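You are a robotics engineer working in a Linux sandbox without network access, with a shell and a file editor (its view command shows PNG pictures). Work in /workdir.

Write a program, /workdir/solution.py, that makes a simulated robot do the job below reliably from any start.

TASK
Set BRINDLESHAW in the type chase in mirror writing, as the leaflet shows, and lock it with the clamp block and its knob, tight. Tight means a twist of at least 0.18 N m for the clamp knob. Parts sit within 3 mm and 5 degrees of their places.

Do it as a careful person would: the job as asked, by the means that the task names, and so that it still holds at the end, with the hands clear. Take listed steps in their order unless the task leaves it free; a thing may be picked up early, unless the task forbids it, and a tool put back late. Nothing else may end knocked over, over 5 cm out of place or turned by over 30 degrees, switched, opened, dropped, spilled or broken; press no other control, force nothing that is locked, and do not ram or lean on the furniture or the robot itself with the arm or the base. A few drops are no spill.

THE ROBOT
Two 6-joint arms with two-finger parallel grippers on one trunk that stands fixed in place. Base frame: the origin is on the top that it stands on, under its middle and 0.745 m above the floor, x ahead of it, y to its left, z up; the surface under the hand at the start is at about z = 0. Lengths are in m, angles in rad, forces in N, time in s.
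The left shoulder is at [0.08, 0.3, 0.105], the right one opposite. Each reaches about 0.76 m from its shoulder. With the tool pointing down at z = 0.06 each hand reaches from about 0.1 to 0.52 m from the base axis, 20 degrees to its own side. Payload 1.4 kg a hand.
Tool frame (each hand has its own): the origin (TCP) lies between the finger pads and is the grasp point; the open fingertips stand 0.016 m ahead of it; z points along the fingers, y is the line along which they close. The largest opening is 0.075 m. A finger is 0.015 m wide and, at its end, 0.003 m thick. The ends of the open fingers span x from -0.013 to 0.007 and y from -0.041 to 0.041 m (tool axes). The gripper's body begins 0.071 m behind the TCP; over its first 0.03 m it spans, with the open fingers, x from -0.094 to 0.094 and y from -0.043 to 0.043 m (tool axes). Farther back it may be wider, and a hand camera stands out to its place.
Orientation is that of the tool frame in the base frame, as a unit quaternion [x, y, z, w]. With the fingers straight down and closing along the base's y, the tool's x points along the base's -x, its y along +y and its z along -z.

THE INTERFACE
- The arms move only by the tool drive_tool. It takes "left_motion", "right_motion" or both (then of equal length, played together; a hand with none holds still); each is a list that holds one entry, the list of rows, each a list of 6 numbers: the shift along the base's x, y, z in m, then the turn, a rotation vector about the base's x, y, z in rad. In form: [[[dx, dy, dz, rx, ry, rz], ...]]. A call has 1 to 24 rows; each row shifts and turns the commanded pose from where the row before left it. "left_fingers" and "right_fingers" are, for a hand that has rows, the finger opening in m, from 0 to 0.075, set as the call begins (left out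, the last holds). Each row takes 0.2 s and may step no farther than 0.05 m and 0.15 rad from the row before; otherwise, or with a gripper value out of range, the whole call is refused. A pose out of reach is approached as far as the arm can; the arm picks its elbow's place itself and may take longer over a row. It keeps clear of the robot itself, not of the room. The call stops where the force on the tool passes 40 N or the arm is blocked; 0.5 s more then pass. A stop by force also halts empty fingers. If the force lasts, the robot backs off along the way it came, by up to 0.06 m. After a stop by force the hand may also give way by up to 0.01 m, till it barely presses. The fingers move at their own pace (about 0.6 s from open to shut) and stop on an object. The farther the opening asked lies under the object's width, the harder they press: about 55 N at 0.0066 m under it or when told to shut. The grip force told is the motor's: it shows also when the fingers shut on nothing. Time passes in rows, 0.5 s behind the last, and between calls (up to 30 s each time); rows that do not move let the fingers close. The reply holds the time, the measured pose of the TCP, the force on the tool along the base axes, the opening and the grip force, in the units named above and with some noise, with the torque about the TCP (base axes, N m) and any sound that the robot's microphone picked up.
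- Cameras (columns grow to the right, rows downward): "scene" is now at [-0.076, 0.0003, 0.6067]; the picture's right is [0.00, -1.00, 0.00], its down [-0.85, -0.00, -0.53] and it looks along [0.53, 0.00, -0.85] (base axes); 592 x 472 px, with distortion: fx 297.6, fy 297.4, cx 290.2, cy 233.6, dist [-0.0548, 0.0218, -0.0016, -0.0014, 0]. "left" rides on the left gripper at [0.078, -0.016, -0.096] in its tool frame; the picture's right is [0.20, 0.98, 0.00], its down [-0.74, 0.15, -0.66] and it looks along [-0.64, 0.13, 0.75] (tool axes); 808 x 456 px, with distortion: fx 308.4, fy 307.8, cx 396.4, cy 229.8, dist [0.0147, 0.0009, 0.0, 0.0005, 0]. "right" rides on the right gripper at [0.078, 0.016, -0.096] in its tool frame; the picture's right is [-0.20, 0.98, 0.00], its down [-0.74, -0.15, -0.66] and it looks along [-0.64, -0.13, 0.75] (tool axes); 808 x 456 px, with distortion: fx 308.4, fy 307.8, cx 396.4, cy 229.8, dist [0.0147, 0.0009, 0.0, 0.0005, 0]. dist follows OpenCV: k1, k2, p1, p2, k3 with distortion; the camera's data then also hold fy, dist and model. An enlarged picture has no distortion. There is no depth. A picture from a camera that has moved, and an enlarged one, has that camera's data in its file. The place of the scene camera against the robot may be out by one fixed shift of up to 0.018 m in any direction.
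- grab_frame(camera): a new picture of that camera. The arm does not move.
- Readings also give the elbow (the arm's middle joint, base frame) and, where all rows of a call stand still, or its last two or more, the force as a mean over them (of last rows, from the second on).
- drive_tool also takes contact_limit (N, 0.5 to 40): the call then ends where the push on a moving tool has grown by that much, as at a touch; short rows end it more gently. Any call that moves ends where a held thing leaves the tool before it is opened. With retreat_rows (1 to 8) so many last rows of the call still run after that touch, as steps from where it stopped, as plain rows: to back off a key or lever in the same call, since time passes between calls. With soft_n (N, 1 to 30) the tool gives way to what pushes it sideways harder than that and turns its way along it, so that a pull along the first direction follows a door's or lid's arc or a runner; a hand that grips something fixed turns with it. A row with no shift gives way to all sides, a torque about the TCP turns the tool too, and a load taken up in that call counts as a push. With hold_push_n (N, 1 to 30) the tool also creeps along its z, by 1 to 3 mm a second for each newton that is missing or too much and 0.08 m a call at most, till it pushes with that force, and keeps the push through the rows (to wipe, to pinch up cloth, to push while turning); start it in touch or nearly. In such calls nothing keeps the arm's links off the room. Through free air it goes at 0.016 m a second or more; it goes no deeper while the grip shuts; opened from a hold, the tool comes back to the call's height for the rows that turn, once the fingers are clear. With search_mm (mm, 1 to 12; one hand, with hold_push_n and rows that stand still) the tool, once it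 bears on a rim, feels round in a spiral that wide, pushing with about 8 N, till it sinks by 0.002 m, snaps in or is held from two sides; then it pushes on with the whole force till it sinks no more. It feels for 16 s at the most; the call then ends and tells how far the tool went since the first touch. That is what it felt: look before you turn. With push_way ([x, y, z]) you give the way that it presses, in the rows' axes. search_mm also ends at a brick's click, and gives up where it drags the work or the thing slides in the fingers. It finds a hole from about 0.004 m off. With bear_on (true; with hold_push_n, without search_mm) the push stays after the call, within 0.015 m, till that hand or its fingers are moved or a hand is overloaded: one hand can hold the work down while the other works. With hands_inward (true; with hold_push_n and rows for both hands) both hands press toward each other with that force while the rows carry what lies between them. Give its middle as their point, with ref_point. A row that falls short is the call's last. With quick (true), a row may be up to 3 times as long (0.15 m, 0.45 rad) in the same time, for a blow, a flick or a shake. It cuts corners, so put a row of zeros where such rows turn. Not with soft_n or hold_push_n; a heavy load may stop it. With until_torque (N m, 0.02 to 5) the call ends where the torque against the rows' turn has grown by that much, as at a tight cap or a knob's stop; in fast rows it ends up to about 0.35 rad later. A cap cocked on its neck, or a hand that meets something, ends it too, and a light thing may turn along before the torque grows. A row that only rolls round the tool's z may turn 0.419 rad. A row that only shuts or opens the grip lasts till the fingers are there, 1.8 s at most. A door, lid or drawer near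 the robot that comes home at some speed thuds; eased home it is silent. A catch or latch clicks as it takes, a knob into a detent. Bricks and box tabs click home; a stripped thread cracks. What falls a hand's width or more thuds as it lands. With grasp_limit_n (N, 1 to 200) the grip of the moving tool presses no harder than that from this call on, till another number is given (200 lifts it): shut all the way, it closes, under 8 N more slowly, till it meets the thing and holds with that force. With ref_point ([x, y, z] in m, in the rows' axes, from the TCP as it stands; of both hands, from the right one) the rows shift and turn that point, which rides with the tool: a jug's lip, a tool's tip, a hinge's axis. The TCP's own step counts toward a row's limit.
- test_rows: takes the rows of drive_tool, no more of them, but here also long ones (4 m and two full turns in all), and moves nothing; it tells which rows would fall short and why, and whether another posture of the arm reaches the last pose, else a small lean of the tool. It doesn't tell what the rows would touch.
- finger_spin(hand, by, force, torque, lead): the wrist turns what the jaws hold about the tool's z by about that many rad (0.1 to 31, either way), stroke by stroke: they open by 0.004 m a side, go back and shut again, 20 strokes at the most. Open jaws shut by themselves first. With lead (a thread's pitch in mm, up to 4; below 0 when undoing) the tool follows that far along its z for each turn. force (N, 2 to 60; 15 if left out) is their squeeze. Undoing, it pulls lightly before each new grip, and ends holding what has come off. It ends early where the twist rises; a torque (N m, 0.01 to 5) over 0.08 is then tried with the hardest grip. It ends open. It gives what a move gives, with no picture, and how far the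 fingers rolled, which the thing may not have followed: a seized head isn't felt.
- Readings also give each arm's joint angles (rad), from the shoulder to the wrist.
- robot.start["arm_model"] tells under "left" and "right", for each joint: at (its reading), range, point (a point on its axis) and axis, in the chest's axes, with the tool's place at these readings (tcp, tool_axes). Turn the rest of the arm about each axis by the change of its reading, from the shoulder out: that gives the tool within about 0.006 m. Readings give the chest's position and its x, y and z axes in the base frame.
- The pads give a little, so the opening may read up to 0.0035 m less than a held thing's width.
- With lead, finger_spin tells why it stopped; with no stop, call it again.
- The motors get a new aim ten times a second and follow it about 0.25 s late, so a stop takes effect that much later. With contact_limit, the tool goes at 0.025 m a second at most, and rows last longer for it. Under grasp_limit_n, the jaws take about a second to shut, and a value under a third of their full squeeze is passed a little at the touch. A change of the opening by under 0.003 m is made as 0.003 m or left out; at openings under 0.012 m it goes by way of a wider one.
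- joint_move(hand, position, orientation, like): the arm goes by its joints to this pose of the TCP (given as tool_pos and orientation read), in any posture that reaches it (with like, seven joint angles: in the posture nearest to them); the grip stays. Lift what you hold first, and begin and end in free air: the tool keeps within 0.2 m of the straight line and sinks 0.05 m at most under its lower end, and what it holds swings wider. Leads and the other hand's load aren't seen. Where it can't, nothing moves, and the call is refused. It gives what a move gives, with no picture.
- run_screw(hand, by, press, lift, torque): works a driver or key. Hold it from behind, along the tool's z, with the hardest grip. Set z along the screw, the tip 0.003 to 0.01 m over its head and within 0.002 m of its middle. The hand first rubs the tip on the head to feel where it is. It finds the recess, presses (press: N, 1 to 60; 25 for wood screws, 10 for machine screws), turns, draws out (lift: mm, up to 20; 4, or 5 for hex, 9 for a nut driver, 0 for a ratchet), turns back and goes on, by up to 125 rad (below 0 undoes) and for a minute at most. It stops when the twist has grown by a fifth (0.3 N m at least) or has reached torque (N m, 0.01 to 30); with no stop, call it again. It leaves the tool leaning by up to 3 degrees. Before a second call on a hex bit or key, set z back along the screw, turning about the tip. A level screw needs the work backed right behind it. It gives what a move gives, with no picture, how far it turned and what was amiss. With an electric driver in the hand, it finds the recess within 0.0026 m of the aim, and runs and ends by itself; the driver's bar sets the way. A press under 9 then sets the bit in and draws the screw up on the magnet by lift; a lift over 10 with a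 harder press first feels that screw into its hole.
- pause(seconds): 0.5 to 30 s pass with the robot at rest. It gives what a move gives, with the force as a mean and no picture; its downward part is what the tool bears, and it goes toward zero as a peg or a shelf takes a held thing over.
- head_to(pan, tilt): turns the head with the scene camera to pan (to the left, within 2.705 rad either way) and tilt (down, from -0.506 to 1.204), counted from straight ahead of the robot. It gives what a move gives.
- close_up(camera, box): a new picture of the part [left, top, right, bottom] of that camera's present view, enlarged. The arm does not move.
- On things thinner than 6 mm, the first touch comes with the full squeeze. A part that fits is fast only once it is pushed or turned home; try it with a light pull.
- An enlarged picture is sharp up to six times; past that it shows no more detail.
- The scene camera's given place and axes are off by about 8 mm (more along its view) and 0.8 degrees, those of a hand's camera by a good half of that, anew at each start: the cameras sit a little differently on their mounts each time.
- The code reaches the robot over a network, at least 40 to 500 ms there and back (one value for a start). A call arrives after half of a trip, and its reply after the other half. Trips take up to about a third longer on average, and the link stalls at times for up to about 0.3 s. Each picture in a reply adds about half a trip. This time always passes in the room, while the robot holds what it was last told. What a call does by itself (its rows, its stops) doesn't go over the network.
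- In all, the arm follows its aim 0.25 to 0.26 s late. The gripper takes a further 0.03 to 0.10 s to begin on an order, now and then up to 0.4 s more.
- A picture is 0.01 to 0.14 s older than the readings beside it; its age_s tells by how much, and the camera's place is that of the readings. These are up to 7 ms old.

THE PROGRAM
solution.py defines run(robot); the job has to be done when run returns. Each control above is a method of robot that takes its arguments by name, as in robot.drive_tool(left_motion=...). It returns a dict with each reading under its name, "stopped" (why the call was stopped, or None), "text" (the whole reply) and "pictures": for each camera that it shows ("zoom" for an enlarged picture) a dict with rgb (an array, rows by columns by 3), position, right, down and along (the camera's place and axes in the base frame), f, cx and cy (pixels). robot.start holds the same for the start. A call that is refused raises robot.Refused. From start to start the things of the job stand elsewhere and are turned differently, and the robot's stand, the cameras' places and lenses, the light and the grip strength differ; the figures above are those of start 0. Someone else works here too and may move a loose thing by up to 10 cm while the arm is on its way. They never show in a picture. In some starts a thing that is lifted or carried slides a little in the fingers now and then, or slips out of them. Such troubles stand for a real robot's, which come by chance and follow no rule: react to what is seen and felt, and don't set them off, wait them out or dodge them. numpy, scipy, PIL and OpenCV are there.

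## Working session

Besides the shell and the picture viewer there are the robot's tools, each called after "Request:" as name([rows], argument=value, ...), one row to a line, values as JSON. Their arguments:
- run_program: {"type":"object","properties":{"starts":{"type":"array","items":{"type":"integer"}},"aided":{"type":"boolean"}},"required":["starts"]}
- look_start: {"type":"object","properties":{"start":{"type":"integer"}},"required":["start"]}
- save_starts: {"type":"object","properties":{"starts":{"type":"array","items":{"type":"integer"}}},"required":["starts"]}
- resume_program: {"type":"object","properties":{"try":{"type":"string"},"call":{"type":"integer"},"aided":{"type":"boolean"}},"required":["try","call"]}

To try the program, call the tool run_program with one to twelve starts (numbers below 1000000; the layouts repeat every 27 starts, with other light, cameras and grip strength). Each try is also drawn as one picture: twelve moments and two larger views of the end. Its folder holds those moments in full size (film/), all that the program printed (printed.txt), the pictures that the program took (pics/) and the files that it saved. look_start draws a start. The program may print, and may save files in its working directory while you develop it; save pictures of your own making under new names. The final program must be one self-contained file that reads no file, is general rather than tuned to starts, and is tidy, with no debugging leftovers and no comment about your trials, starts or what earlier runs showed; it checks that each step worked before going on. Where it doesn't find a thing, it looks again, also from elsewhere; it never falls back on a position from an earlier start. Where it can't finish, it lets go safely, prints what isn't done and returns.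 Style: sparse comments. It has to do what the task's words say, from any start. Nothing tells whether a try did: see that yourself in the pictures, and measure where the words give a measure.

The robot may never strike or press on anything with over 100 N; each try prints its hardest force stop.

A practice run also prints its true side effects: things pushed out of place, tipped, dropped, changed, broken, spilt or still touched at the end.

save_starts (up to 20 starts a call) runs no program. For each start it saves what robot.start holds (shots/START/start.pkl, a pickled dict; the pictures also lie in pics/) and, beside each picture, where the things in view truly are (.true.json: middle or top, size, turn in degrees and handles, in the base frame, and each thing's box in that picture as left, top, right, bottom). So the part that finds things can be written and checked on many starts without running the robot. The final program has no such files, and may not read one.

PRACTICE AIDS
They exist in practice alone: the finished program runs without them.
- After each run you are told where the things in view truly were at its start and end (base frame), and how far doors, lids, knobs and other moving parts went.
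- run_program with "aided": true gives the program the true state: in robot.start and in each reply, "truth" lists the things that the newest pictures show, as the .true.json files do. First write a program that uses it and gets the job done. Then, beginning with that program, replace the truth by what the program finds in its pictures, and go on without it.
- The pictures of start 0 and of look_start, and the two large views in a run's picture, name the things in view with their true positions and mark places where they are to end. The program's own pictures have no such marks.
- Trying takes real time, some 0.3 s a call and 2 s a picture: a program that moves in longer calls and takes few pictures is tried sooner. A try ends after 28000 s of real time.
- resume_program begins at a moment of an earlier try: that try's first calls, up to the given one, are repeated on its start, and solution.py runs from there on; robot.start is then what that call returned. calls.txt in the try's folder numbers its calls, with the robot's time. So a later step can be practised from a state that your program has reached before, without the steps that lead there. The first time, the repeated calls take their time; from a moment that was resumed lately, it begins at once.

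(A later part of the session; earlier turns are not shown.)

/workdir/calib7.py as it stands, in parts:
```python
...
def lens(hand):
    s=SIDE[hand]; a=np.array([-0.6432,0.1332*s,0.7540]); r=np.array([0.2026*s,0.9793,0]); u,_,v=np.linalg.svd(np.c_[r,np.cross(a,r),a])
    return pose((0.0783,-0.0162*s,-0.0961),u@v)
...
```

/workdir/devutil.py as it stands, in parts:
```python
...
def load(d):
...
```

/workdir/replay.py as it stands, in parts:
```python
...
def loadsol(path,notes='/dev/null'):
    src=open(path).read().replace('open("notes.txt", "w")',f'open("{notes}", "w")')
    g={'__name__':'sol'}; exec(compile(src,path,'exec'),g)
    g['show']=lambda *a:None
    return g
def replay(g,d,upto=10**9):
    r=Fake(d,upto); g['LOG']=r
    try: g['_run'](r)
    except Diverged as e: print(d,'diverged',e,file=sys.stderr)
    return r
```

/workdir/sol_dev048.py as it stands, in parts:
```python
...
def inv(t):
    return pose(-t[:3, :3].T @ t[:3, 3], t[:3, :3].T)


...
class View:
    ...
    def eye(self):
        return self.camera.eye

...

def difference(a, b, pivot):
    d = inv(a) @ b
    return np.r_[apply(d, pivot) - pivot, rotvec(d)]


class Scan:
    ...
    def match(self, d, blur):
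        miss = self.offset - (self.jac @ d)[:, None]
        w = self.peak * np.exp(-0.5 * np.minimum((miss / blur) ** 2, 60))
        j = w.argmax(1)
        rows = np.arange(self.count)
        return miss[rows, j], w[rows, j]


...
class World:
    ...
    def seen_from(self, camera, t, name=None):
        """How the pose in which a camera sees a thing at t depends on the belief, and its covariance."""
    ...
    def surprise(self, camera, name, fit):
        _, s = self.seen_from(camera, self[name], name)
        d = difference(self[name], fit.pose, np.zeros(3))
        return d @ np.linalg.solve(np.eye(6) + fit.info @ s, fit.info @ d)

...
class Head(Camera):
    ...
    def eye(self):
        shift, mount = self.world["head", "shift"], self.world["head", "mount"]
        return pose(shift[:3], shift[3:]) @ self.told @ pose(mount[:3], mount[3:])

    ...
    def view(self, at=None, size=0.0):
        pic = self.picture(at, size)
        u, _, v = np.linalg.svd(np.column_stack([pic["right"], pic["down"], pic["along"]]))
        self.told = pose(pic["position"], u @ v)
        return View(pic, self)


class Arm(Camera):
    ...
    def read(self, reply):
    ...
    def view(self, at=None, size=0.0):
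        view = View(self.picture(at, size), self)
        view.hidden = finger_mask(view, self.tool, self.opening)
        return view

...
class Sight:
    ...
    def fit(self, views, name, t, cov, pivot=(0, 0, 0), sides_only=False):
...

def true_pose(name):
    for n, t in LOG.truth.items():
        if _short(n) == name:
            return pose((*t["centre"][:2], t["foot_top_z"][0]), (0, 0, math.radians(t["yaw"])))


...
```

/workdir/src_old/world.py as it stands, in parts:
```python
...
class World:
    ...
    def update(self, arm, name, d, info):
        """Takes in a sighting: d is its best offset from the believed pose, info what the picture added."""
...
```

```bash
cd /workdir; cat replay.py; awk '$1>=20 && $1<=36' runs/048_start267/notes.txt | cut -c1-120; sed -n 20,36p runs/048_start267/calls.txt | tr '\n' ';'
```

```text
"""Replays a logged run through a solution file. usage: from replay import *; g=loadsol(path); replay(g,dir)"""
import os,sys,pickle,glob,numpy as np
from PIL import Image
class Diverged(BaseException): pass
class Fake:
    class Refused(Exception): pass
    def __init__(s,d,upto=10**9):
        s.d=d; s.calls=[]; s.upto=upto
        import devutil
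        s.calls=[c for c in devutil.load(d) if c[1]!='note']
        s.k=0; s.truth={}; s.n=0; s.start=s.full(s.calls[0])
    def full(s,c):
        n,name,a,r=c; r=dict(r)
        for t in r.get('truth') or []: s.truth[t['name']]=t
        pics={}
        for cam,p in r['pictures'].items():
            pics[cam]=dict(p,rgb=p['rgb'])
        r['pictures']=pics
        return r
    def __getattr__(s,name):
        def call(**kw):
            s.k+=1
            if s.k>=len(s.calls) or s.k>s.upto: raise Diverged('end')
            c=s.calls[s.k]
            if c[1]!=name: raise Diverged(f'{s.k}: {name} vs {c[1]}')
            s.n=c[0]
            return s.full(c)
        return call
def loadsol(path,notes='/dev/null'):
    src=open(path).read().replace('open("notes.txt", "w")',f'open("{notes}", "w")')
    g={'__name__':'sol'}; exec(compile(src,path,'exec'),g)
    g['show']=lambda *a:None
    return g
def replay(g,d,upto=10**9):
    r=Fake(d,upto); g['LOG']=r
    try: g['_run'](r)
    except Diverged as e: print(d,'diverged',e,file=sys.stderr)
    return r
21 reset aim True [ 0.5  0.4 -0.2 -0.2 -0.0  0.5]
21 route right 0 13 [np.float64(0.045), np.float64(0.079)]
23 reset aim True [-0.6 -0.0  0.0 -0.0 -2.0 -0.6]
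23 route left 0 13 [np.float64(0.087), np.float64(0.079)]
26 verify left knob 0.18 0.19 162 [-16.8  26.8 -18.8  -2.1   1.1   1.2]
27 verify left knob 0.22 0.22 162 [ 10.4 -22.1  11.2   1.9   0.8   7.0]
28 verify left E 0.82 0.88 110 [ 4.5  2.6 -4.7 -5.6 -7.0 -3.7]
28    truth E [ 5.6 17.1 -0.0  0.5] 
28 route left 0 2 [np.float64(0.079), np.float64(0.061)]
29 route right 0 1 [np.float64(0.079), np.float64(0.079)]
32 verify right C 0.83 0.82 99 [-1.5  2.0 -4.7 -0.1 -0.6  5.3]
32 verify right L 0.31 0.3 104 [ 2.9  4.4 -5.5 -1.5 -0.2  3.7]
32 verify right T 0.31 0.28 110 [ 4.7 -1.4  9.1  3.4 -1.6  3.4]
32 verify right I 0.25 0.29 96 [-0.4  1.4  1.2 -0.5  0.5 -0.5]
32 verify right L 0.2 0.24 103 [ 0.6  1.1  0.9 -3.0 -1.2 -0.9]
32 verify right I 0.25 0.27 96 [-1.5  0.3  2.6 -1.5  1.9 -2.8]
32 verify right T 0.22 0.28 110 [  8.7   6.3 -14.7   0.4  -1.4  -0.0]
32 NEW C
32    truth C [12.2  1.0 -0.0 -3.2] 
32 route right 0 12 [np.float64(0.079), np.float64(0.08)]
35 contrast -0.03
36 verify right C 0.92 0.91 108 [ 0.1  0.3  0.2  0.2  0.0 -2.3]
36 verify right S 0.85 0.82 118 [-1.8  1.1 -1.6  0.2 -0.2 -2.2]
36 verify right N 0.83 0.81 125 [-0.9  0.7 -0.9  0.0  0.2 -2.5]
36 verify right L 0.86 0.83 104 [-0.3  0.4 -1.3  0.3 -0.8 -1.5]
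36 verify right B 0.86 0.83 125 [-0.3 -0.3 -0.4 -0.0 -0.3  4.8]
36 verify right L 0.24 0.27 104 [-0.1 -1.2  0.4 -0.0  0.1  3.3]
36 verify right T 0.22 0.28 110 [-0.2  0.3  1.0  0.1 -0.0  4.1]
36 verify right L 0.27 0.27 94 [ 0.5 -0.4  0.3  0.1  0.1  1.1]
36 verify right T 0.24 0.29 106 [ 0.1  0.0  0.6  0.0  0.0 -2.2]
36 verify right I 0.28 0.29 82 [ 0.2 -0.3  0.4  0.1 -0.2 -3.0]
36 verify right T 0.23 0.27 93 [-0.4  0.1 -0.0 -0.0 -0.0 -2.8]
36 verify right I 0.19 0.21 91 [ 0.7  0.5 -0.1 -0.1 -0.0  1.2]
36 verify right T 0.22 0.26 102 [ 0.3  0.6  0.2 -0.0  0.0 -0.3]
36 verify right I 0.24 0.27 96 [-0.1  0.4  0.6  0.2 -0.1 -1.6]
36 verify right T 0.25 0.31 110 [ 0.1 -0.4  0.5 -0.1  0.0 -3.0]
36 verify right I 0.21 0.21 91 [ 0.7 -1.3 -0.4  0.1 -0.1 -2.0]
36 verify right T 0.25 0.3 102 [-0.0 -1.5  0.6  0.2 -0.1 -1.1]
36    truth C [11.8 -9.3 -0.0 -0.3] 
36    truth S [14.5  0.6 -0.1 -1.9] 
36    truth N [12.1 -4.7  0.0 -1.9] 
36    truth L [14.1 -5.9 -0.1 -0.6] 
36    truth B [13.2 -6.2  0.1 -2.1] 
20 13.9 s close_up;21 15.0 s joint_move;22 18.4 s drive_tool;23 19.2 s joint_move;24 22.6 s drive_tool;25 22.6 s grab_frame;26 23.6 s close_up;27 23.9 s close_up;28 24.2 s close_up;29 25.6 s drive_tool;30 26.6 s drive_tool;31 26.7 s grab_frame;32 27.8 s close_up;33 31.4 s drive_tool;34 31.5 s grab_frame;35 32.3 s close_up;36 32.8 s close_up;
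```

```bash
cd /workdir; python3 - <<'EOF'
import glob,re
out=[]
for f in sorted(glob.glob('runs/04[0-8]_start*/notes.txt')):
    L=open(f).read().split('\n'); ev=[]
    for k,l in enumerate(L):
        m=re.match(r'(\d+) MOVED (\d+) (\S+)',l)
        if m and m[3]!='card': ev.append(f'{m[1]}:{m[3]}={m[2]}')
    if ev: out.append(f[5:-10].replace('_start','s')+' '+' '.join(ev[:8]))
print('\n'.join(out))
EOF
```

```text
040s149 45:L=194654
040s157 291:E=578
040s161 49:L=283176 253:E=3341 695:knob=54
040s167 50:L=120 50:S=54 50:B=63 50:D=44 50:N=46 578:knob=50
042s140 50:knob=77 51:D=52 75:B=1007
042s161 49:L=220157 622:block=44 654:block=52 694:knob=82
042s195 35:block=58 58:chase=54 454:L0=59
042s221 49:knob=53
043s217 501:block=6552
043s221 91:chase=46
043s237 629:knob=80
044s221 55:knob=59 94:chase=49
044s222 454:E=432
044s225 249:D0=76 255:D0=67
044s228 87:B=45
044s229 31:T=46 598:knob=47
044s231 284:L=2430
044s239 307:T=54
044s242 50:L=268953 68:L=154152
045s242 509:block=47 549:knob=75
045s248 46:D=126 46:C=69 46:S=50 46:L=44 46:N=44 46:B=49 545:knob=42
045s250 470:H0=120 475:H0=70 514:H0=40
045s252 467:A4=63
045s254 568:block=4821
046s256 640:knob1=210
047s256 30:T=44 63:B=46 582:knob=54
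047s259 51:I=40 573:block=1866
047s260 49:L=41
047s261 41:block=44
047s262 31:block=41 550:block=40
048s263 56:chase=41
048s264 45:chase=47 53:chase=53 120:R=52 691:knob=47
048s267 91:R=56 143:R=70 155:R=695 193:W=53 193:I=51 253:I=353 257:T=101400 622:H=67
048s269 71:B=2355 185:chase=51 331:E=57 429:A=51 443:chase=50
048s273 530:block=45
```

```bash
cd /workdir; cat > an120.py <<'EOF'
import sys
from replay import *
from scipy.optimize import least_squares
d=sys.argv[1]; upto=int(sys.argv[2])
g=loadsol(sys.argv[3] if len(sys.argv)>3 else 'sol_dev048.py')
obs=[]; ti=g['Sight'].take_in; inv=g['inv']
def take_in(self,view,name,fit):
    cam=view.camera; w=self.world
    if cam in self.arms and not g['fallen'](name):
        s=w.surprise(cam,name,fit) if name in w else -1
        sd=np.sqrt(np.diag(w.seen_from(cam,w[name],name)[1]))*g['U'] if name in w else 0
        dd=g['difference'](w[name],fit.pose,np.zeros(3))*g['U'] if name in w else 0
        tp=g['true_pose'](name)
        obs.append((cam.name,cam.q.copy(),cam.lens@inv(view.eye)@fit.pose,fit.info,tp,name))
        ti(self,view,name,fit)
        if cam.name=='left': print(g['LOG'].n,name,'s=%.0f'%s,'d',np.round(dd,1),'sd',np.round(sd,1),'off',np.degrees(w['left','offset']).round(1))
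    else: ti(self,view,name,fit)
g['Sight'].take_in=take_in
replay(g,d,upto)
for h in ('left','right'):
    O=[o for o in obs if o[0]==h and o[4] is not None and o[5]!='knob']
    def res(x):
        return np.concatenate([g['difference'](o[4],g['forward'](h,o[1]+x)@o[2],np.zeros(3))/[.001,.001,.002,.03,.03,.015] for o in O])
    r=least_squares(res,np.zeros(6),loss='soft_l1')
    print(h,len(O),np.degrees(r.x).round(1),'rms',np.sqrt(np.mean(r.fun**2)).round(2))
EOF
python3 an120.py runs/048_start267 250 2>&1 | tail -22 | cut -c1-190
```

```text
runs/048_start267 diverged end
28 E s=16 d [ 36.8 -16.4  -4.7  -5.3  -7.2  -0.4] sd [19.5 18.1  9.8  2.3  2.3  3.4] off [-0.6 -1.  -0.3 -4.3  2.2 -0.4]
91 R s=56 d [-21.2  20.7   1.7  -0.7  -0.3   0.9] sd [4.1 6.2 2.3 0.9 0.6 1. ] off [-1.7 -0.7 -0.3 -4.7  2.6 -3.3]
95 R s=5 d [-1.6 -1.8  0.5 -0.5 -0.   0.3] sd [1.2 1.4 0.9 0.4 0.3 0.4] off [-1.3 -0.6 -0.4 -5.1  2.7 -3. ]
98 R s=2 d [ 1.6 -0.5  0.2 -0.  -0.2 -0.3] sd [1.1 1.2 0.8 0.3 0.3 0.4] off [-1.4 -0.6 -0.4 -5.1  2.7 -3. ]
100 R s=0 d [ 0.1  0.2  0.1  0.1 -0.1  0. ] sd [0.7 0.7 0.5 0.3 0.3 0.3] off [-1.4 -0.6 -0.4 -5.1  2.7 -3. ]
135 R s=21 d [-2.7  0.2  8.   1.3 -0.5  0.4] sd [2.8 2.8 1.9 0.5 0.5 2.3] off [-0.8  0.6 -1.4 -4.6  2.5 -2.9]
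193 W s=53 d [-10.8  18.1  -2.5  -1.2  -0.    0.5] sd [3.2 3.9 1.5 0.5 0.5 1. ] off [-0.9  0.5 -1.7 -5.   2.5 -3.3]
193 I s=51 d [-9.7 23.9 -0.9  0.6  0.  -1.1] sd [3.4 3.5 0.6 0.4 0.4 1.2] off [-0.9  0.4 -1.9 -4.7  2.4 -3. ]
196 I s=7 d [-1.5 -1.1  0.9 -0.5 -0.4  0. ] sd [1.1 1.3 0.8 0.4 0.3 0.5] off [-0.6  0.6 -2.  -5.2  2.7 -2.4]
198 I s=1 d [-0.4 -0.1  0.  -0.1 -0.1 -0.1] sd [0.7 0.8 0.5 0.3 0.3 0.3] off [-0.6  0.6 -1.9 -5.2  2.7 -2.3]
248 I s=-1 d 0 sd 0 off [-0.3  3.4 -3.4 -4.2  3.  -4.4]
left 11 [ 5.4 -4.7  4.3 -6.2  7.6  4.7] rms 4.45
right 34 [-2.8  1.4 -0.9  2.5 -0.5 -5.5] rms 2.99
```

```bash
cd /workdir; ls runs/048_start267/pics | sed -n 15,32p | tr '\n' ' '; cat mont.py | head -20; cat src/track.py
```

```text
007_zoom.json 007_zoom.png 008_zoom.json 008_zoom.png 009_zoom.json 009_zoom.png 010_zoom.json 010_zoom.png 014_scene.json 014_scene.png 015_zoom.json 015_zoom.png 016_zoom.json 016_zoom.png 019_scene.json 019_scene.png 020_zoom.json 020_zoom.png import sys, cv2, numpy as np
def mont(files,out,cols=2,scale=1.0,label=True):
    ims=[]
    for f in files:
        im=cv2.imread(f) if isinstance(f,str) else f
        if scale!=1: im=cv2.resize(im,None,fx=scale,fy=scale,interpolation=cv2.INTER_AREA if scale<1 else cv2.INTER_CUBIC)
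        if label and isinstance(f,str):
            im=im.copy(); cv2.putText(im,'/'.join(f.split('/')[-3:]).replace('/pics/','/'),(3,12),cv2.FONT_HERSHEY_SIMPLEX,0.4,(0,255,255),1)
        ims.append(im)
    h=max(i.shape[0] for i in ims); w=max(i.shape[1] for i in ims)
    rows=(len(ims)+cols-1)//cols
    M=np.zeros((rows*h,cols*w,3),np.uint8)
    for k,i in enumerate(ims):
        if i.ndim==2: i=cv2.cvtColor(i,cv2.COLOR_GRAY2BGR)
        M[k//cols*h:k//cols*h+i.shape[0],k%cols*w:k%cols*w+i.shape[1]]=i
    cv2.imwrite(out,M)
if __name__=='__main__':
    mont(sys.argv[4:],sys.argv[1],int(sys.argv[2]),float(sys.argv[3]))


# Edge samples are rows of (point, tangent, colour change to the tangent's left; zeros for any change).
def edge(a, b, step, change=(0, 0, 0), trim=0.0008):
    a, b = np.asarray(a, float), np.asarray(b, float)
    length = np.linalg.norm(b - a)
    n = max(int((length - 2 * trim) / step), 0) + 1
    way = (b - a) / length
    s = (np.arange(n) + 0.5) / n * (length - 2 * trim) + trim
    return np.column_stack([a + s[:, None] * way, np.tile(np.r_[way, change], (n, 1))])


def shadowed(points, eye, boxes):
    hit = np.zeros(len(points), bool)
    for frame, low, high in boxes:
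        back = inv(frame)
        p = apply(back, points)
        d = apply(back, eye) - p
        d[np.abs(d) < 1e-9] = 1e-9
        a, b = (np.asarray(low) - p) / d, (np.asarray(high) - p) / d
        near, far = np.minimum(a, b).max(1), np.maximum(a, b).min(1)
        hit |= (near < far) & (far > 0) & (far < 1)
    return hit


def shifted(t, d, pivot):
    """The pose t after a small shift and turn d, in its own axes and about pivot."""
    m = rot(d[3:])
    return t @ pose(d[:3] + pivot - m @ pivot, m)


def difference(a, b, pivot):
    d = inv(a) @ b
    return np.r_[apply(d, pivot) - pivot, rotvec(d)]


class Scan:
    """Edge strength across each model edge, and how the edges move with the pose."""
    STEP, GRAIN = 0.5, 0.06

    def __init__(self, view, model, t, pivot, cov, widest):
        seen = inv(view.eye) @ t
        e = model(inv(seen)[:3, 3])
        p = apply(seen, e[:, :3])
        uv = view.pixels(p)
        keep = view.inside(uv, 4) & (p[:, 2] > 0.03)
        if keep.any():
            keep &= view.sample(uv[None], view.hidden)[0] < 0.5
        e, p, uv = e[keep], p[keep], uv[keep]
        self.count, self.crosswise = len(e), np.abs(e[:, 3]) < 0.9
        if not self.count:
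            return
        grad = np.stack([view.pixels(p + 1e-5 * seen[:3, k]) - uv for k in range(3)], -1) / 1e-5
        along = np.einsum("nik,nk->ni", grad, e[:, 3:6])
        along /= np.linalg.norm(along, axis=1, keepdims=True) + 1e-9
        self.normal = np.column_stack([along[:, 1], -along[:, 0]])
        g = np.einsum("ni,nik->nk", self.normal, grad)
        self.jac = np.column_stack([g, np.cross(e[:, :3] - pivot, g)])
        self.scale = np.median(np.linalg.norm(g, axis=1))
        spread = np.sqrt(np.einsum("ni,ij,nj->n", self.jac, cov, self.jac))
        self.half = int(np.clip(3 * np.percentile(spread, 97), 3, widest) / self.STEP) + 4
        s = np.arange(-self.half, self.half + 1) * self.STEP
        line = uv[:, None] + self.normal[:, None] * s[:, None]
        colour = sum(view.sample(line + along[:, None] * k, view.root) for k in (-1.5, 0, 1.5)) / 3
        change = gaussian_filter1d(colour, 1.6, axis=1, order=1, mode="nearest") / self.STEP
        signed = np.maximum(np.einsum("nsc,nc->ns", change, e[:, 6:9]), 0)
        strength = np.where(e[:, 6:9].any(1)[:, None], signed, np.linalg.norm(change, axis=2) / 1.7)
        shown = view.inside(line, 2) & (view.sample(line, view.hidden) < 0.5)
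        a, b, c = strength[:, :-2], strength[:, 1:-1], strength[:, 2:]
        self.peak = np.where((b > a) & (b >= c) & shown[:, 1:-1], b * b / (b * b + self.GRAIN ** 2), 0)
        self.peak[self.peak < 0.25] = 0
        self.offset = s[1:-1] + self.STEP * 0.5 * (a - c) / np.minimum(a - 2 * b + c, -1e-6)
        self.peak *= np.sqrt(b / (maximum_filter1d(b, 11, axis=1) + 1e-6))

    def field(self, blur):
        s = (np.arange(self.peak.shape[1]) - self.half + 1) * self.STEP
        out = np.zeros_like(self.peak)
        rows = np.arange(self.count)
        for j in np.argsort(-self.peak, axis=1)[:, :8].T:
            bump = np.exp(-0.5 * ((s - self.offset[rows, j][:, None]) / blur) ** 2)
            out = np.maximum(out, self.peak[rows, j][:, None] * bump)
        return out

    def score(self, field, d):
        j = np.rint(d @ self.jac.T / self.STEP).astype(int) + self.half - 1
        return field[np.arange(self.count), np.clip(j, 0, field.shape[1] - 1)].sum(1)

    def match(self, d, blur):
        miss = self.offset - (self.jac @ d)[:, None]
        w = self.peak * np.exp(-0.5 * np.minimum((miss / blur) ** 2, 60))
        j = w.argmax(1)
        rows = np.arange(self.count)
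        return miss[rows, j], w[rows, j]


# Support is the share of the edges that were found; ends is that share of those which cross the model's x.
Fit = namedtuple("Fit", "pose info pull support ends count")


def track(views, model, t, cov, pivot=(0, 0, 0), widest=30, rounds=3):
    """Fits a model's edges to pictures, from the pose t with covariance cov."""
    pivot = np.asarray(pivot, float)
    rng = np.random.default_rng(0)
    first, prior, open_cov = t, np.linalg.inv(cov), cov
    for turn in range(rounds):
        scans = [s for s in (Scan(v, model, t, pivot, open_cov, widest) for v in views) if s.count]
        count = sum(s.count for s in scans)
        if count < 8:
            return Fit(first, np.zeros((6, 6)), np.zeros(6), 0.0, 0.0, count)
        gone = difference(first, t, pivot)
        worth = min(1.0, 40 / count)
        best, cloud = np.zeros(6), open_cov
        for _ in range(7):
            spread = np.median(np.concatenate([np.einsum("ni,ij,nj->n", s.jac, cloud, s.jac) for s in scans])) ** 0.5
            if spread < 0.7:
                break
            d = best + rng.standard_normal((700, 6)) @ np.linalg.cholesky(cloud).T
            d[0] = best
            value = worth * sum(s.score(s.field(max(0.9, 0.35 * spread)), d) for s in scans)
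            value -= 0.15 * np.einsum("ni,ij,nj->n", d + gone, prior, d + gone)
            top = d[np.argsort(-value)[:30]]
            best = top[:4].mean(0)
            cloud = 0.85 * (top - best).T @ (top - best) / len(top) + 0.1 * cloud
        if turn < rounds - 1:
            fields = [s.field(1.0) for s in scans]
            steps = np.linspace(-3, 3, 121)[:, None]
            for way in np.diag(np.sqrt(np.diag(open_cov))):
                d = best + steps * way
                value = worth * sum(s.score(f, d) for s, f in zip(scans, fields))
                best = d[np.argmax(value - 0.15 * np.einsum("ni,ij,nj->n", d + gone, prior, d + gone))]
        for blur in (2.0, 1.5, 1.2, 1.0, 0.8, 0.8):
            info, pull = np.zeros((6, 6)), np.zeros(6)
            for s in scans:
                miss, w = s.match(best, blur)
                info += (s.jac.T * w) @ s.jac * worth / 0.25
                pull += s.jac.T @ (w * miss) * worth / 0.25
            best = best + np.linalg.solve(info + prior, pull - prior @ (best + gone))
        t = shifted(t, best, pivot)
        open_cov = np.linalg.inv(info / 300 + prior) + 0.15 * np.diag(np.diag(cov)) * (turn == 0)
    found = np.concatenate([s.match(best, math.hypot(0.8, 0.15 * MM * s.scale))[1] for s in scans])
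    ends = found[np.concatenate([s.crosswise for s in scans])]
    return Fit(t, info, prior @ difference(first, t, pivot), found.mean(), ends.sum() / max(len(ends), 8), count)
```

```bash
cd /workdir; cat >> an120.py <<'EOF'
    if h=='left':
        for o in O:
            print(o[5],np.degrees(o[1]).round(0),'true',(o[4][:3,3]*1e3).round(0),'zero-offset err',((g['forward'](h,o[1])@o[2]-o[4])[:3,3]*1e3).round(1),np.degrees(g['rotvec']((g['forward'](h,o[1])@o[2])[:3,:3]@o[4][:3,:3].T)).round(1),'res',(g['difference'](o[4],g['forward'](h,o[1]+r.x)@o[2],np.zeros(3))*g['U']).round(1))
EOF
python3 an120.py runs/048_start267 250 2>&1 | tail -14 | cut -c1-210; python3 - <<'EOF'
from mont import mont
d='runs/048_start267/'
import glob
print(sorted(glob.glob(d+'pics/02[5-9]*.png')), sorted(glob.glob(d+'pics/1[01][0-9]*.png')))
EOF
```

```text
248 I s=-1 d 0 sd 0 off [-0.3  3.4 -3.4 -4.2  3.  -4.4]
left 11 [ 5.4 -4.7  4.3 -6.2  7.6  4.7] rms 4.45
E [-51.  -6. 103.  80.  89.   0.] true [367. 369.   4.] zero-offset err [  7.8 -40.4   1.7] [-5.7  2.3  0.2] res [  8.6  11.4 -23.7  -2.8   4.1   0.6]
R [ 13.  12. 101.  67.  68. -73.] true [374. 219.   4.] zero-offset err [-9.6  1.9 -6.2] [-1.4  7.5  0.6] res [-1.5  0.5  0.8 -0.4  4.2  0.5]
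R [  9.  16.  96.  71.  68. -77.] true [374. 219.   4.] zero-offset err [-9.2  0.2 -2.1] [-1.8  7.9  1. ] res [-0.2  0.2  1.1 -1.2  4.7  0.6]
R [  9.  18. 101.  64.  67. -77.] true [374. 219.   4.] zero-offset err [-5.5 -0.7 -2.2] [-1.9  7.7  0.6] res [ 4.6  0.3  1.3 -1.1  4.5  0.2]
R [  9.  18. 101.  64.  68. -77.] true [374. 219.   4.] zero-offset err [-5.3 -0.5 -2.3] [-1.9  7.6  0.7] res [ 4.4  0.6  1.5 -0.9  4.5  0.2]
R [ 75.  41.  58.  73.  73. -41.] true [ 126. -161.    0.] zero-offset err [20.2 31.2  2. ] [4.7 4.  0.3] res [-16.9   2.2  16.6   2.7   2.4   1. ]
W [ -1.  -1. 115.  72.  67. -87.] true [319. 242.   4.] zero-offset err [ -9.6 -10.8  -3.3] [-2.7  7.5  0.8] res [  0.   -1.1 -10.5  -2.    5.1  -0. ]
I [ -1.  -1. 115.  72.  67. -87.] true [316. 292.   4.] zero-offset err [ -9.5 -11.   -6.3] [-2.6  7.   0.3] res [ 0.3 -0.  -7.2 -1.5  5.1 -0.5]
I [ -3.   6. 116.  65.  67. -90.] true [316. 292.   4.] zero-offset err [-5.4 -9.8 -1.7] [-3.2  7.5  0.3] res [ 5.1 -0.  -3.3 -2.3  4.9 -0.7]
I [ -4.   6. 116.  66.  68. -90.] true [316. 292.   4.] zero-offset err [-5.3 -9.9 -1.7] [-3.2  7.4  0.3] res [ 5.   0.1 -3.7 -2.3  5.  -0.8]
I [ 61.  22.  87.  67.  70. -55.] true [195. -57.  22.] zero-offset err [10.6 27.7 -2.2] [3.8 5.  0.5] res [-18.9   0.7   5.3   2.    3.5   1. ]
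right 34 [-2.8  1.4 -0.9  2.5 -0.5 -5.5] rms 2.99
['runs/048_start267/pics/027_left.png', 'runs/048_start267/pics/028_zoom.png'] ['runs/048_start267/pics/1000_zoom.png', 'runs/048_start267/pics/1001_zoom.png', 'runs/048_start267/pics/1002_zoom.png', 'runs/048_start267/pics/1005_scene.png', 'runs/048_start267/pics/1006_zoom.png', 'runs/048_start267/pics/1007_zoom.png', 'runs/048_start267/pics/1008_zoom.png', 'runs/048_start267/pics/1009_zoom.png', 'runs/048_start267/pics/1011_right.png', 'runs/048_start267/pics/1014_scene.png', 'runs/048_start267/pics/1015_zoom.png', 'runs/048_start267/pics/1016_zoom.png', 'runs/048_start267/pics/1017_zoom.png', 'runs/048_start267/pics/1018_zoom.png', 'runs/048_start267/pics/1021_right.png', 'runs/048_start267/pics/1022_zoom.png', 'runs/048_start267/pics/1023_zoom.png', 'runs/048_start267/pics/1024_zoom.png', 'runs/048_start267/pics/1027_scene.png', 'runs/048_start267/pics/1028_zoom.png', 'runs/048_start267/pics/1029_zoom.png', 'runs/048_start267/pics/1030_zoom.png', 'runs/048_start267/pics/1031_zoom.png', 'runs/048_start267/pics/1033_right.png', 'runs/048_start267/pics/1034_zoom.png', 'runs/048_start267/pics/1037_scene.png', 'runs/048_start267/pics/1038_zoom.png', 'runs/048_start267/pics/1039_zoom.png', 'runs/048_start267/pics/1042_right.png', 'runs/048_start267/pics/1043_zoom.png', 'runs/048_start267/pics/1044_zoom.png', 'runs/048_start267/pics/1047_scene.png', 'runs/048_start267/pics/1048_zoom.png', 'runs/048_start267/pics/1049_zoom.png', 'runs/048_start267/pics/104_zoom.png', 'runs/048_start267/pics/1050_zoom.png', 'runs/048_start267/pics/1051_zoom.png', 'runs/048_start267/pics/1061_scene.png', 'runs/048_start267/pics/108_zoom.png', 'runs/048_start267/pics/112_zoom.png', 'runs/048_start267/pics/114_zoom.png', 'runs/048_start267/pics/119_zoom.png']
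```

```bash
cd /workdir; cat > an121.py <<'EOF'
import sys
from replay import *
from scipy.optimize import least_squares
np.set_printoptions(suppress=True,linewidth=200)
d=sys.argv[1]; upto=int(sys.argv[2])
g=loadsol(sys.argv[3] if len(sys.argv)>3 else 'sol_dev048.py')
obs=[]; ti=g['Sight'].take_in; inv=g['inv']
def take_in(self,view,name,fit):
    cam=view.camera; w=self.world
    if cam in self.arms and not g['fallen'](name):
        obs.append((cam.name,cam.q.copy(),cam.lens@inv(view.eye)@fit.pose,fit.info,g['true_pose'](name),name,g['LOG'].n))
    ti(self,view,name,fit)
g['Sight'].take_in=take_in
replay(g,d,upto)
pickle.dump(obs,open('obs267.pkl','wb'))
EOF
python3 an121.py runs/048_start267 620; cat > an122.py <<'EOF'
from replay import *
from scipy.optimize import least_squares
np.set_printoptions(suppress=True,linewidth=200)
g=loadsol('sol_dev048.py'); obs=pickle.load(open('obs267.pkl','rb')); inv=g['inv']
for h in ('left','right'):
    O=[o for o in obs if o[0]==h and o[4] is not None and o[5] not in('knob','T')]
    W=[np.linalg.cholesky(np.linalg.inv(np.linalg.inv(o[3]+np.eye(6)*1e-3)+np.diag([.001,.001,.001,.006,.006,.012])**2)).T for o in O]
    for model in ('joints','joints+base'):
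        def dif(o,x):
            b=g['pose'](x[6:9]) if model!='joints' else np.eye(4)
            return g['difference'](o[4],b@g['forward'](h,o[1]+x[:6])@o[2],np.zeros(3))
        r=least_squares(lambda x:np.concatenate([w@dif(o,x) for o,w in zip(O,W)]+[x[6:]/0.05]),np.zeros(9))
        print(h,model,len(O),np.degrees(r.x[:6]).round(1),(r.x[6:]*1e3).round(1),'rms',np.sqrt(np.mean(r.fun**2)).round(2))
        if h=='left':
            for o in O[::2]: print('   ',o[6],o[5],np.degrees(o[1]).round(0),(dif(o,r.x)*g['U']).round(1))
EOF
python3 an122.py
```

```text
left joints 14 [ 3.  -4.1  3.1 -5.3  4.7  3.6] [0. 0. 0.] rms 6.33
    28 E [-51.  -6. 103.  80.  89.   0.] [ 10.9  17.5 -11.8  -1.2   2.    1.3]
    95 R [  9.  16.  96.  71.  68. -77.] [-0.2  4.   3.5 -1.9  1.9  1.5]
    100 R [  9.  18. 101.  64.  68. -77.] [ 2.8  5.1  3.9 -1.6  1.8  1.2]
    193 W [ -1.  -1. 115.  72.  67. -87.] [ 3.   3.2 -5.3 -2.2  2.2  1.1]
    196 I [ -3.   6. 116.  65.  67. -90.] [ 5.7  4.  -0.4 -2.4  2.   0.5]
    248 I [ 61.  22.  87.  67.  70. -55.] [-20.3   5.5   7.5   0.5   1.4   1.6]
    274 E [-51. -11. 106.  87.  87.   5.] [  9.4  15.  -14.5  -0.4   1.6   1.6]
left joints+base 14 [ 1.3  0.7 -1.  -6.   2.4 -0.2] [-29.1   4.2   4.5] rms 1.46
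    28 E [-51.  -6. 103.  80.  89.   0.] [-1.7 -0.8 -1.5 -0.2  0.7 -1. ]
    95 R [  9.  16.  96.  71.  68. -77.] [-1.3  0.2  0.  -1.2 -0.3 -0.5]
    100 R [  9.  18. 101.  64.  68. -77.] [ 0.4  0.3 -0.1 -1.  -0.5 -0.8]
    193 W [ -1.  -1. 115.  72.  67. -87.] [ 1.6 -1.1 -0.2 -1.2 -0.1 -0.8]
    196 I [ -3.   6. 116.  65.  67. -90.] [ 1.   0.1 -0.  -1.3 -0.4 -1.3]
    248 I [ 61.  22.  87.  67.  70. -55.] [-0.2  0.6  1.9  0.5 -0.4 -0.6]
    274 E [-51. -11. 106.  87.  87.   5.] [-1.4  0.3 -1.3  1.   0.1 -0.6]
right joints 35 [-1.7  1.5 -1.1  2.6  0.2 -4.2] [0. 0. 0.] rms 3.03
right joints+base 35 [ 0.3 -0.3 -0.1  3.8  0.5 -2.3] [14.5  2.1 -4.7] rms 0.89runs/048_start267 diverged end
```

```bash
cd /workdir; cat > an123.py <<'EOF'
import sys
from replay import *
part=int(sys.argv[1]); out={}
jobs=[(d,f'sol_dev{r}.py') for r in ('044','045','048') for d in sorted(glob.glob(f'runs/{r}_start*'))]
for d,sol in jobs[part::2]:
    g=loadsol(sol); obs=[]; ti=g['Sight'].take_in; inv=g['inv']
    def take_in(self,view,name,fit):
        cam=view.camera
        if not g['fallen'](name):
            if cam in self.arms: obs.append((cam.name,cam.q.copy(),cam.lens@inv(view.eye)@fit.pose,fit.info,g['true_pose'](name),name,g['LOG'].n,cam.holds))
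            else: obs.append(('head',cam.told.copy(),inv(view.eye)@fit.pose,fit.info,g['true_pose'](name),name,g['LOG'].n,None))
        ti(self,view,name,fit)
    g['Sight'].take_in=take_in
    try: replay(g,d,420)
    except Exception as e: print(d,e)
    out[d]=obs
    pickle.dump(out,open(f'obsall{part}.pkl','wb'))
EOF
export OMP_NUM_THREADS=1 OPENBLAS_NUM_THREADS=1; (python3 an123.py 0 2>o123a.txt &  python3 an123.py 1 2>o123b.txt; wait); cat o123a.txt o123b.txt | grep -v "diverged end" | head; cat src/kin.py
```

```text
Still running in the background as job /tmp/bash_jobs.1000/606927b52a24 (pid 19475).
```

```bash
cd /workdir; cat src/kin.py; cat src/solids.py; cat > an124.py <<'EOF'
from replay import *
from scipy.optimize import least_squares
np.set_printoptions(suppress=True,linewidth=200)
g=loadsol('sol_dev048.py'); inv=g['inv']; A={}
for p in (0,1): A.update(pickle.load(open(f'obsall{p}.pkl','rb')))
R={}
for d,obs in sorted(A.items()):
  for h in ('left','right'):
    O=[o for o in obs if o[0]==h and o[4] is not None and o[5] not in('knob','card')]
    def dif(o,x,base=True):
        return g['difference'](o[4],g['pose'](x[6:9]*base)@g['forward'](h,o[1]+x[:6])@o[2],np.zeros(3))
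    O=[o for o in O if np.abs(dif(o,np.zeros(9))[:3]).max()<0.08 and abs(dif(o,np.zeros(9))[5])<0.3]
    if len(O)<8: continue
    W=[np.linalg.cholesky(np.linalg.inv(np.linalg.inv(o[3]+np.eye(6)*1e-3)+np.diag([.001,.001,.001,.006,.006,.012])**2)).T for o in O]
    rs=[least_squares(lambda x:np.concatenate([w@dif(o,x,b) for o,w in zip(O,W)]+[x[6:]/0.05,x[:6]/0.1]),np.zeros(9),loss='soft_l1',f_scale=2) for b in (0,1)]
    r=rs[1]; sd=np.sqrt(np.diag(np.linalg.inv(r.jac.T@r.jac)))
    R[d,h]=(r.x,sd,len(O))
    print(d[5:].replace('_start','s'),h[0],len(O),np.degrees(r.x[:6]).round(1),(r.x[6:]*1e3).round(0),'sd',(sd[6:]*1e3).round(1),'rms',*[np.sqrt(np.mean(r.fun**2)).round(2) for r in rs])
pickle.dump(R,open('basefits.pkl','wb'))
EOF
```

```text
"""Sets BRINDLESHAW in the type chase and locks it with the clamp block and its knob.

Things are found by colour and then fitted by their edges. One belief holds their poses together with the errors of the
arms and the head, and every move is corrected by what the hand's camera sees.
"""
import math
from collections import Counter, namedtuple
from contextlib import suppress
from copy import copy
from functools import lru_cache
from itertools import islice, permutations, takewhile

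import cv2
import numpy as np
from numpy.lib.stride_tricks import sliding_window_view
from scipy.ndimage import gaussian_filter1d, maximum_filter1d
from scipy.spatial.transform import Rotation

MM = 0.001
SIDE = {"left": 1.0, "right": -1.0}
SHOULDER_R, SHOULDER_Z = 0.02, 0.105
UPPER, FORE, FORE_BEND, WRIST = 0.264, 0.25224, 0.2402, 0.0739
TCP_X, TCP_Z = 0.0441, 0.1663
Q_LOW = np.array([-2.583, -1.535, 0.26, -1.535, 0.035, -2.059])
Q_HIGH = np.array([3.019, 2.059, 3.054, 1.535, 3.106, 2.059])


def rot(v):
    return cv2.Rodrigues(np.asarray(v, float))[0]


def rotvec(m):
    return Rotation.from_matrix(m[:3, :3]).as_rotvec()


def pose(p=(0, 0, 0), r=(0, 0, 0)):
    t = np.eye(4)
    t[:3, :3] = r if np.ndim(r) == 2 else rot(r)
    t[:3, 3] = p
    return t


def inv(t):
    return pose(-t[:3, :3].T @ t[:3, 3], t[:3, :3].T)


def apply(t, p):
    return np.asarray(p, float) @ t[:3, :3].T + t[:3, 3]


def chain(hand, q):
    s = SIDE[hand]
    base = pose((0.06, 0.3 * s, SHOULDER_Z), (0, 0, -s * q[0]))
    upper = base @ pose((SHOULDER_R, 0, 0), (0, q[1], 0))
    fore = upper @ pose((0, 0, UPPER), (0, q[2], 0))
    wrist = fore @ pose((-FORE * math.sin(FORE_BEND), 0, FORE * math.cos(FORE_BEND)), (0, q[3], 0))
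    swing = wrist @ pose((0, 0, WRIST), (-s * (q[4] - math.pi / 2), 0, 0))
    roll = swing @ pose(r=(0, 0, -s * q[5]))
    return base, upper, fore, wrist, swing, roll, roll @ pose((TCP_X, 0, TCP_Z))


def forward(hand, q):
    return chain(hand, q)[-1]


def inverse(hand, t):
    """The joints for a tool pose; the arm is stretched out if the pose is beyond its reach."""
    s = SIDE[hand]
    w = apply(t, (-TCP_X, 0, -TCP_Z)) - (0.06, 0.3 * s, SHOULDER_Z)
    heading = math.atan2(w[1], w[0])
    m = rot((0, 0, -heading)) @ t[:3, :3]
    pitch = math.atan2(m[0, 2], m[2, 2]) % (2 * math.pi)
    swing = -math.asin(np.clip(m[1, 2], -1, 1))
    roll = math.atan2(m[1, 0], m[1, 1])
    r = math.hypot(w[0], w[1]) - SHOULDER_R - WRIST * math.sin(pitch)
    z = w[2] - WRIST * math.cos(pitch)
    c = np.clip((r * r + z * z - UPPER ** 2 - FORE ** 2) / (2 * UPPER * FORE), -1, 1)
    bend = math.acos(c)
    lift = math.atan2(r, z) - math.atan2(FORE * math.sin(bend), UPPER + FORE * c)
    elbow = bend + FORE_BEND
    return np.array([-s * heading, lift, elbow, pitch - lift - elbow, math.pi / 2 - s * swing, -s * roll])


# Solids are boxes (frame, low corner, high corner).
CARD_WIDTH, CARD_SLANT, CARD_FOOT, CARD_HEIGHT = 0.42, 0.297, 0.0965, 0.265
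CARD_FACE = pose((0, -CARD_FOOT, 0), (-math.acos(CARD_HEIGHT / CARD_SLANT), 0, 0))
MAST = [(np.eye(4), (-0.05, -0.05, 0), (0.05, 0.05, 0.045)),
        (pose(r=(0, -0.33, 0)), (-0.025, -0.022, 0), (0.04, 0.022, 0.5))]
MAST_CORE = np.vstack([np.linspace((0.045, y, 0.02), (-0.139, y, 0.431), 20) for y in (-0.006, 0.006)])
FEET = [(pose((0.06, y, 0)), (-0.041, -0.103, 0), (0.041, 0.103, 0.062)) for y in (0.3, -0.3)]
LINKS = ((0, (-0.045, -0.04, -0.105), (0.055, 0.04, 0.04)),
         (1, (-0.036, -0.04, 0), (0.036, 0.04, 0.17)),
         (1, (-0.04, -0.052, 0.17), (0.04, 0.052, 0.30)),
         (2, (-0.09, -0.045, -0.03), (0.0, 0.045, 0.10)),
         (2, (-0.092, -0.038, 0.10), (-0.028, 0.038, 0.275)),
         (3, (-0.035, -0.04, 0), (0.065, 0.04, 0.10)),
         (3, (-0.092, -0.028, 0.045), (-0.035, 0.028, 0.10)),
         (6, (-0.078, -0.034, -0.15), (-0.01, 0.034, -0.08)),
         (6, (-0.094, -0.045, -0.101), (0.01, 0.045, -0.06)),
         (6, (0.01, -0.034, -0.114), (0.097, 0.034, -0.078)))
FOREARM, HAND = 3, 7


def card_solids(t):
    return [(t @ CARD_FACE, (-CARD_WIDTH / 2, 0, 0), (CARD_WIDTH / 2, 0.05, CARD_SLANT)),
            (t, (-CARD_WIDTH / 2, 0, 0), (CARD_WIDTH / 2, CARD_FOOT, 0.19))]


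def arm_solids(hand, q, opening):
    frames = chain(hand, q)
    side = opening / 2
    return [(frames[k], low, high) for k, low, high in LINKS] + [
        (frames[6], (-0.062, -side - 0.034, -0.08), (0.007, side + 0.034, -0.035)),
        (frames[6], (-0.04, -side - 0.016, -0.035), (0.007, side + 0.016, -0.008)),
        (frames[6], (-0.018, -side - 0.007, -0.008), (0.007, side + 0.007, 0.016))]


def grown(solids, by):
    return [(frame, np.subtract(low, by), np.add(high, by)) for frame, low, high in solids]


def solids_of(name, t):
    if name == "card":
        return card_solids(t)
    if name == "chase":
        walls = [(t @ pose(r=(0, 0, a)), low, (CHASE_END, WALL_OUT, WALL_TOP)) for a in (0, math.pi)
                 for low in ((-CHASE_END, WALL_IN, 0), (CHANNEL_END, -WALL_OUT, 0))]
        return [(t, (-CHASE_END, -CHASE_SIDE, 0), (CHASE_END, CHASE_SIDE, FLOOR)), *walls,
                (t, (STUD_X - STUD_R, -STUD_R, 0), (STUD_X + STUD_R, STUD_R, STUD_TOP))]
    x, y, z = size_of(name)
    if name in WIDTH:
        return [(t, (-x / 2, -y / 2, 0), (x / 2, y / 2, SHOULDER)),
                (t, (1.5 * MM - x / 2, 2.2 * MM - y / 2, SHOULDER), (x / 2 - 1.5 * MM, y / 2 - 2.2 * MM, z))]
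    return [(t, (-x / 2, -y / 2, 0), (x / 2, y / 2, z))]


@lru_cache(None)
def skin(low, high):
    sides = [np.linspace(a, b, int((b - a) / 0.035) + 2) for a, b in zip(low, high)]
    p = np.stack(np.meshgrid(*sides), -1).reshape(-1, 3)
    return p[((p == low) | (p == high)).any(1)]


def points_of(solids):
    return np.vstack([apply(frame, skin(tuple(low), tuple(high))) for frame, low, high in solids])


def distance(points, solids):
    """The least distance from the points to the solids; below zero inside one."""
    least = 1.0
    for frame, low, high in solids:
        p = (points - frame[:3, 3]) @ frame[:3, :3]
        out = np.maximum(low - p, p - high)
        least = min(least, (np.linalg.norm(np.maximum(out, 0), axis=1) + np.minimum(out.max(1), 0)).min())
    return least


def room_to_body(hand, q, opening):
    """How much nearer to its own body the robot would let an arm come, going by the readings q of its joints."""
    own, side = arm_solids(hand, q, opening), opening / 2 + 0.028
    own[-3] = own[-3][0], (-0.092, -side, -0.079), (0.007, side, -0.047)
    cores = [(own[0][0], (-0.03, -0.016, -0.105), (0.049, 0.016, 0.02)),
             (own[1][0], (-0.023, -0.003, 0), (0.023, 0.003, 0.17)),
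             (np.eye(4), (-0.028, -0.032, 0), (0.028, 0.032, 0.044)), *grown(FEET, -0.011)]
    return min(distance(points_of(own[HAND:]), cores), distance(MAST_CORE, own[FOREARM:])) - 0.01
```

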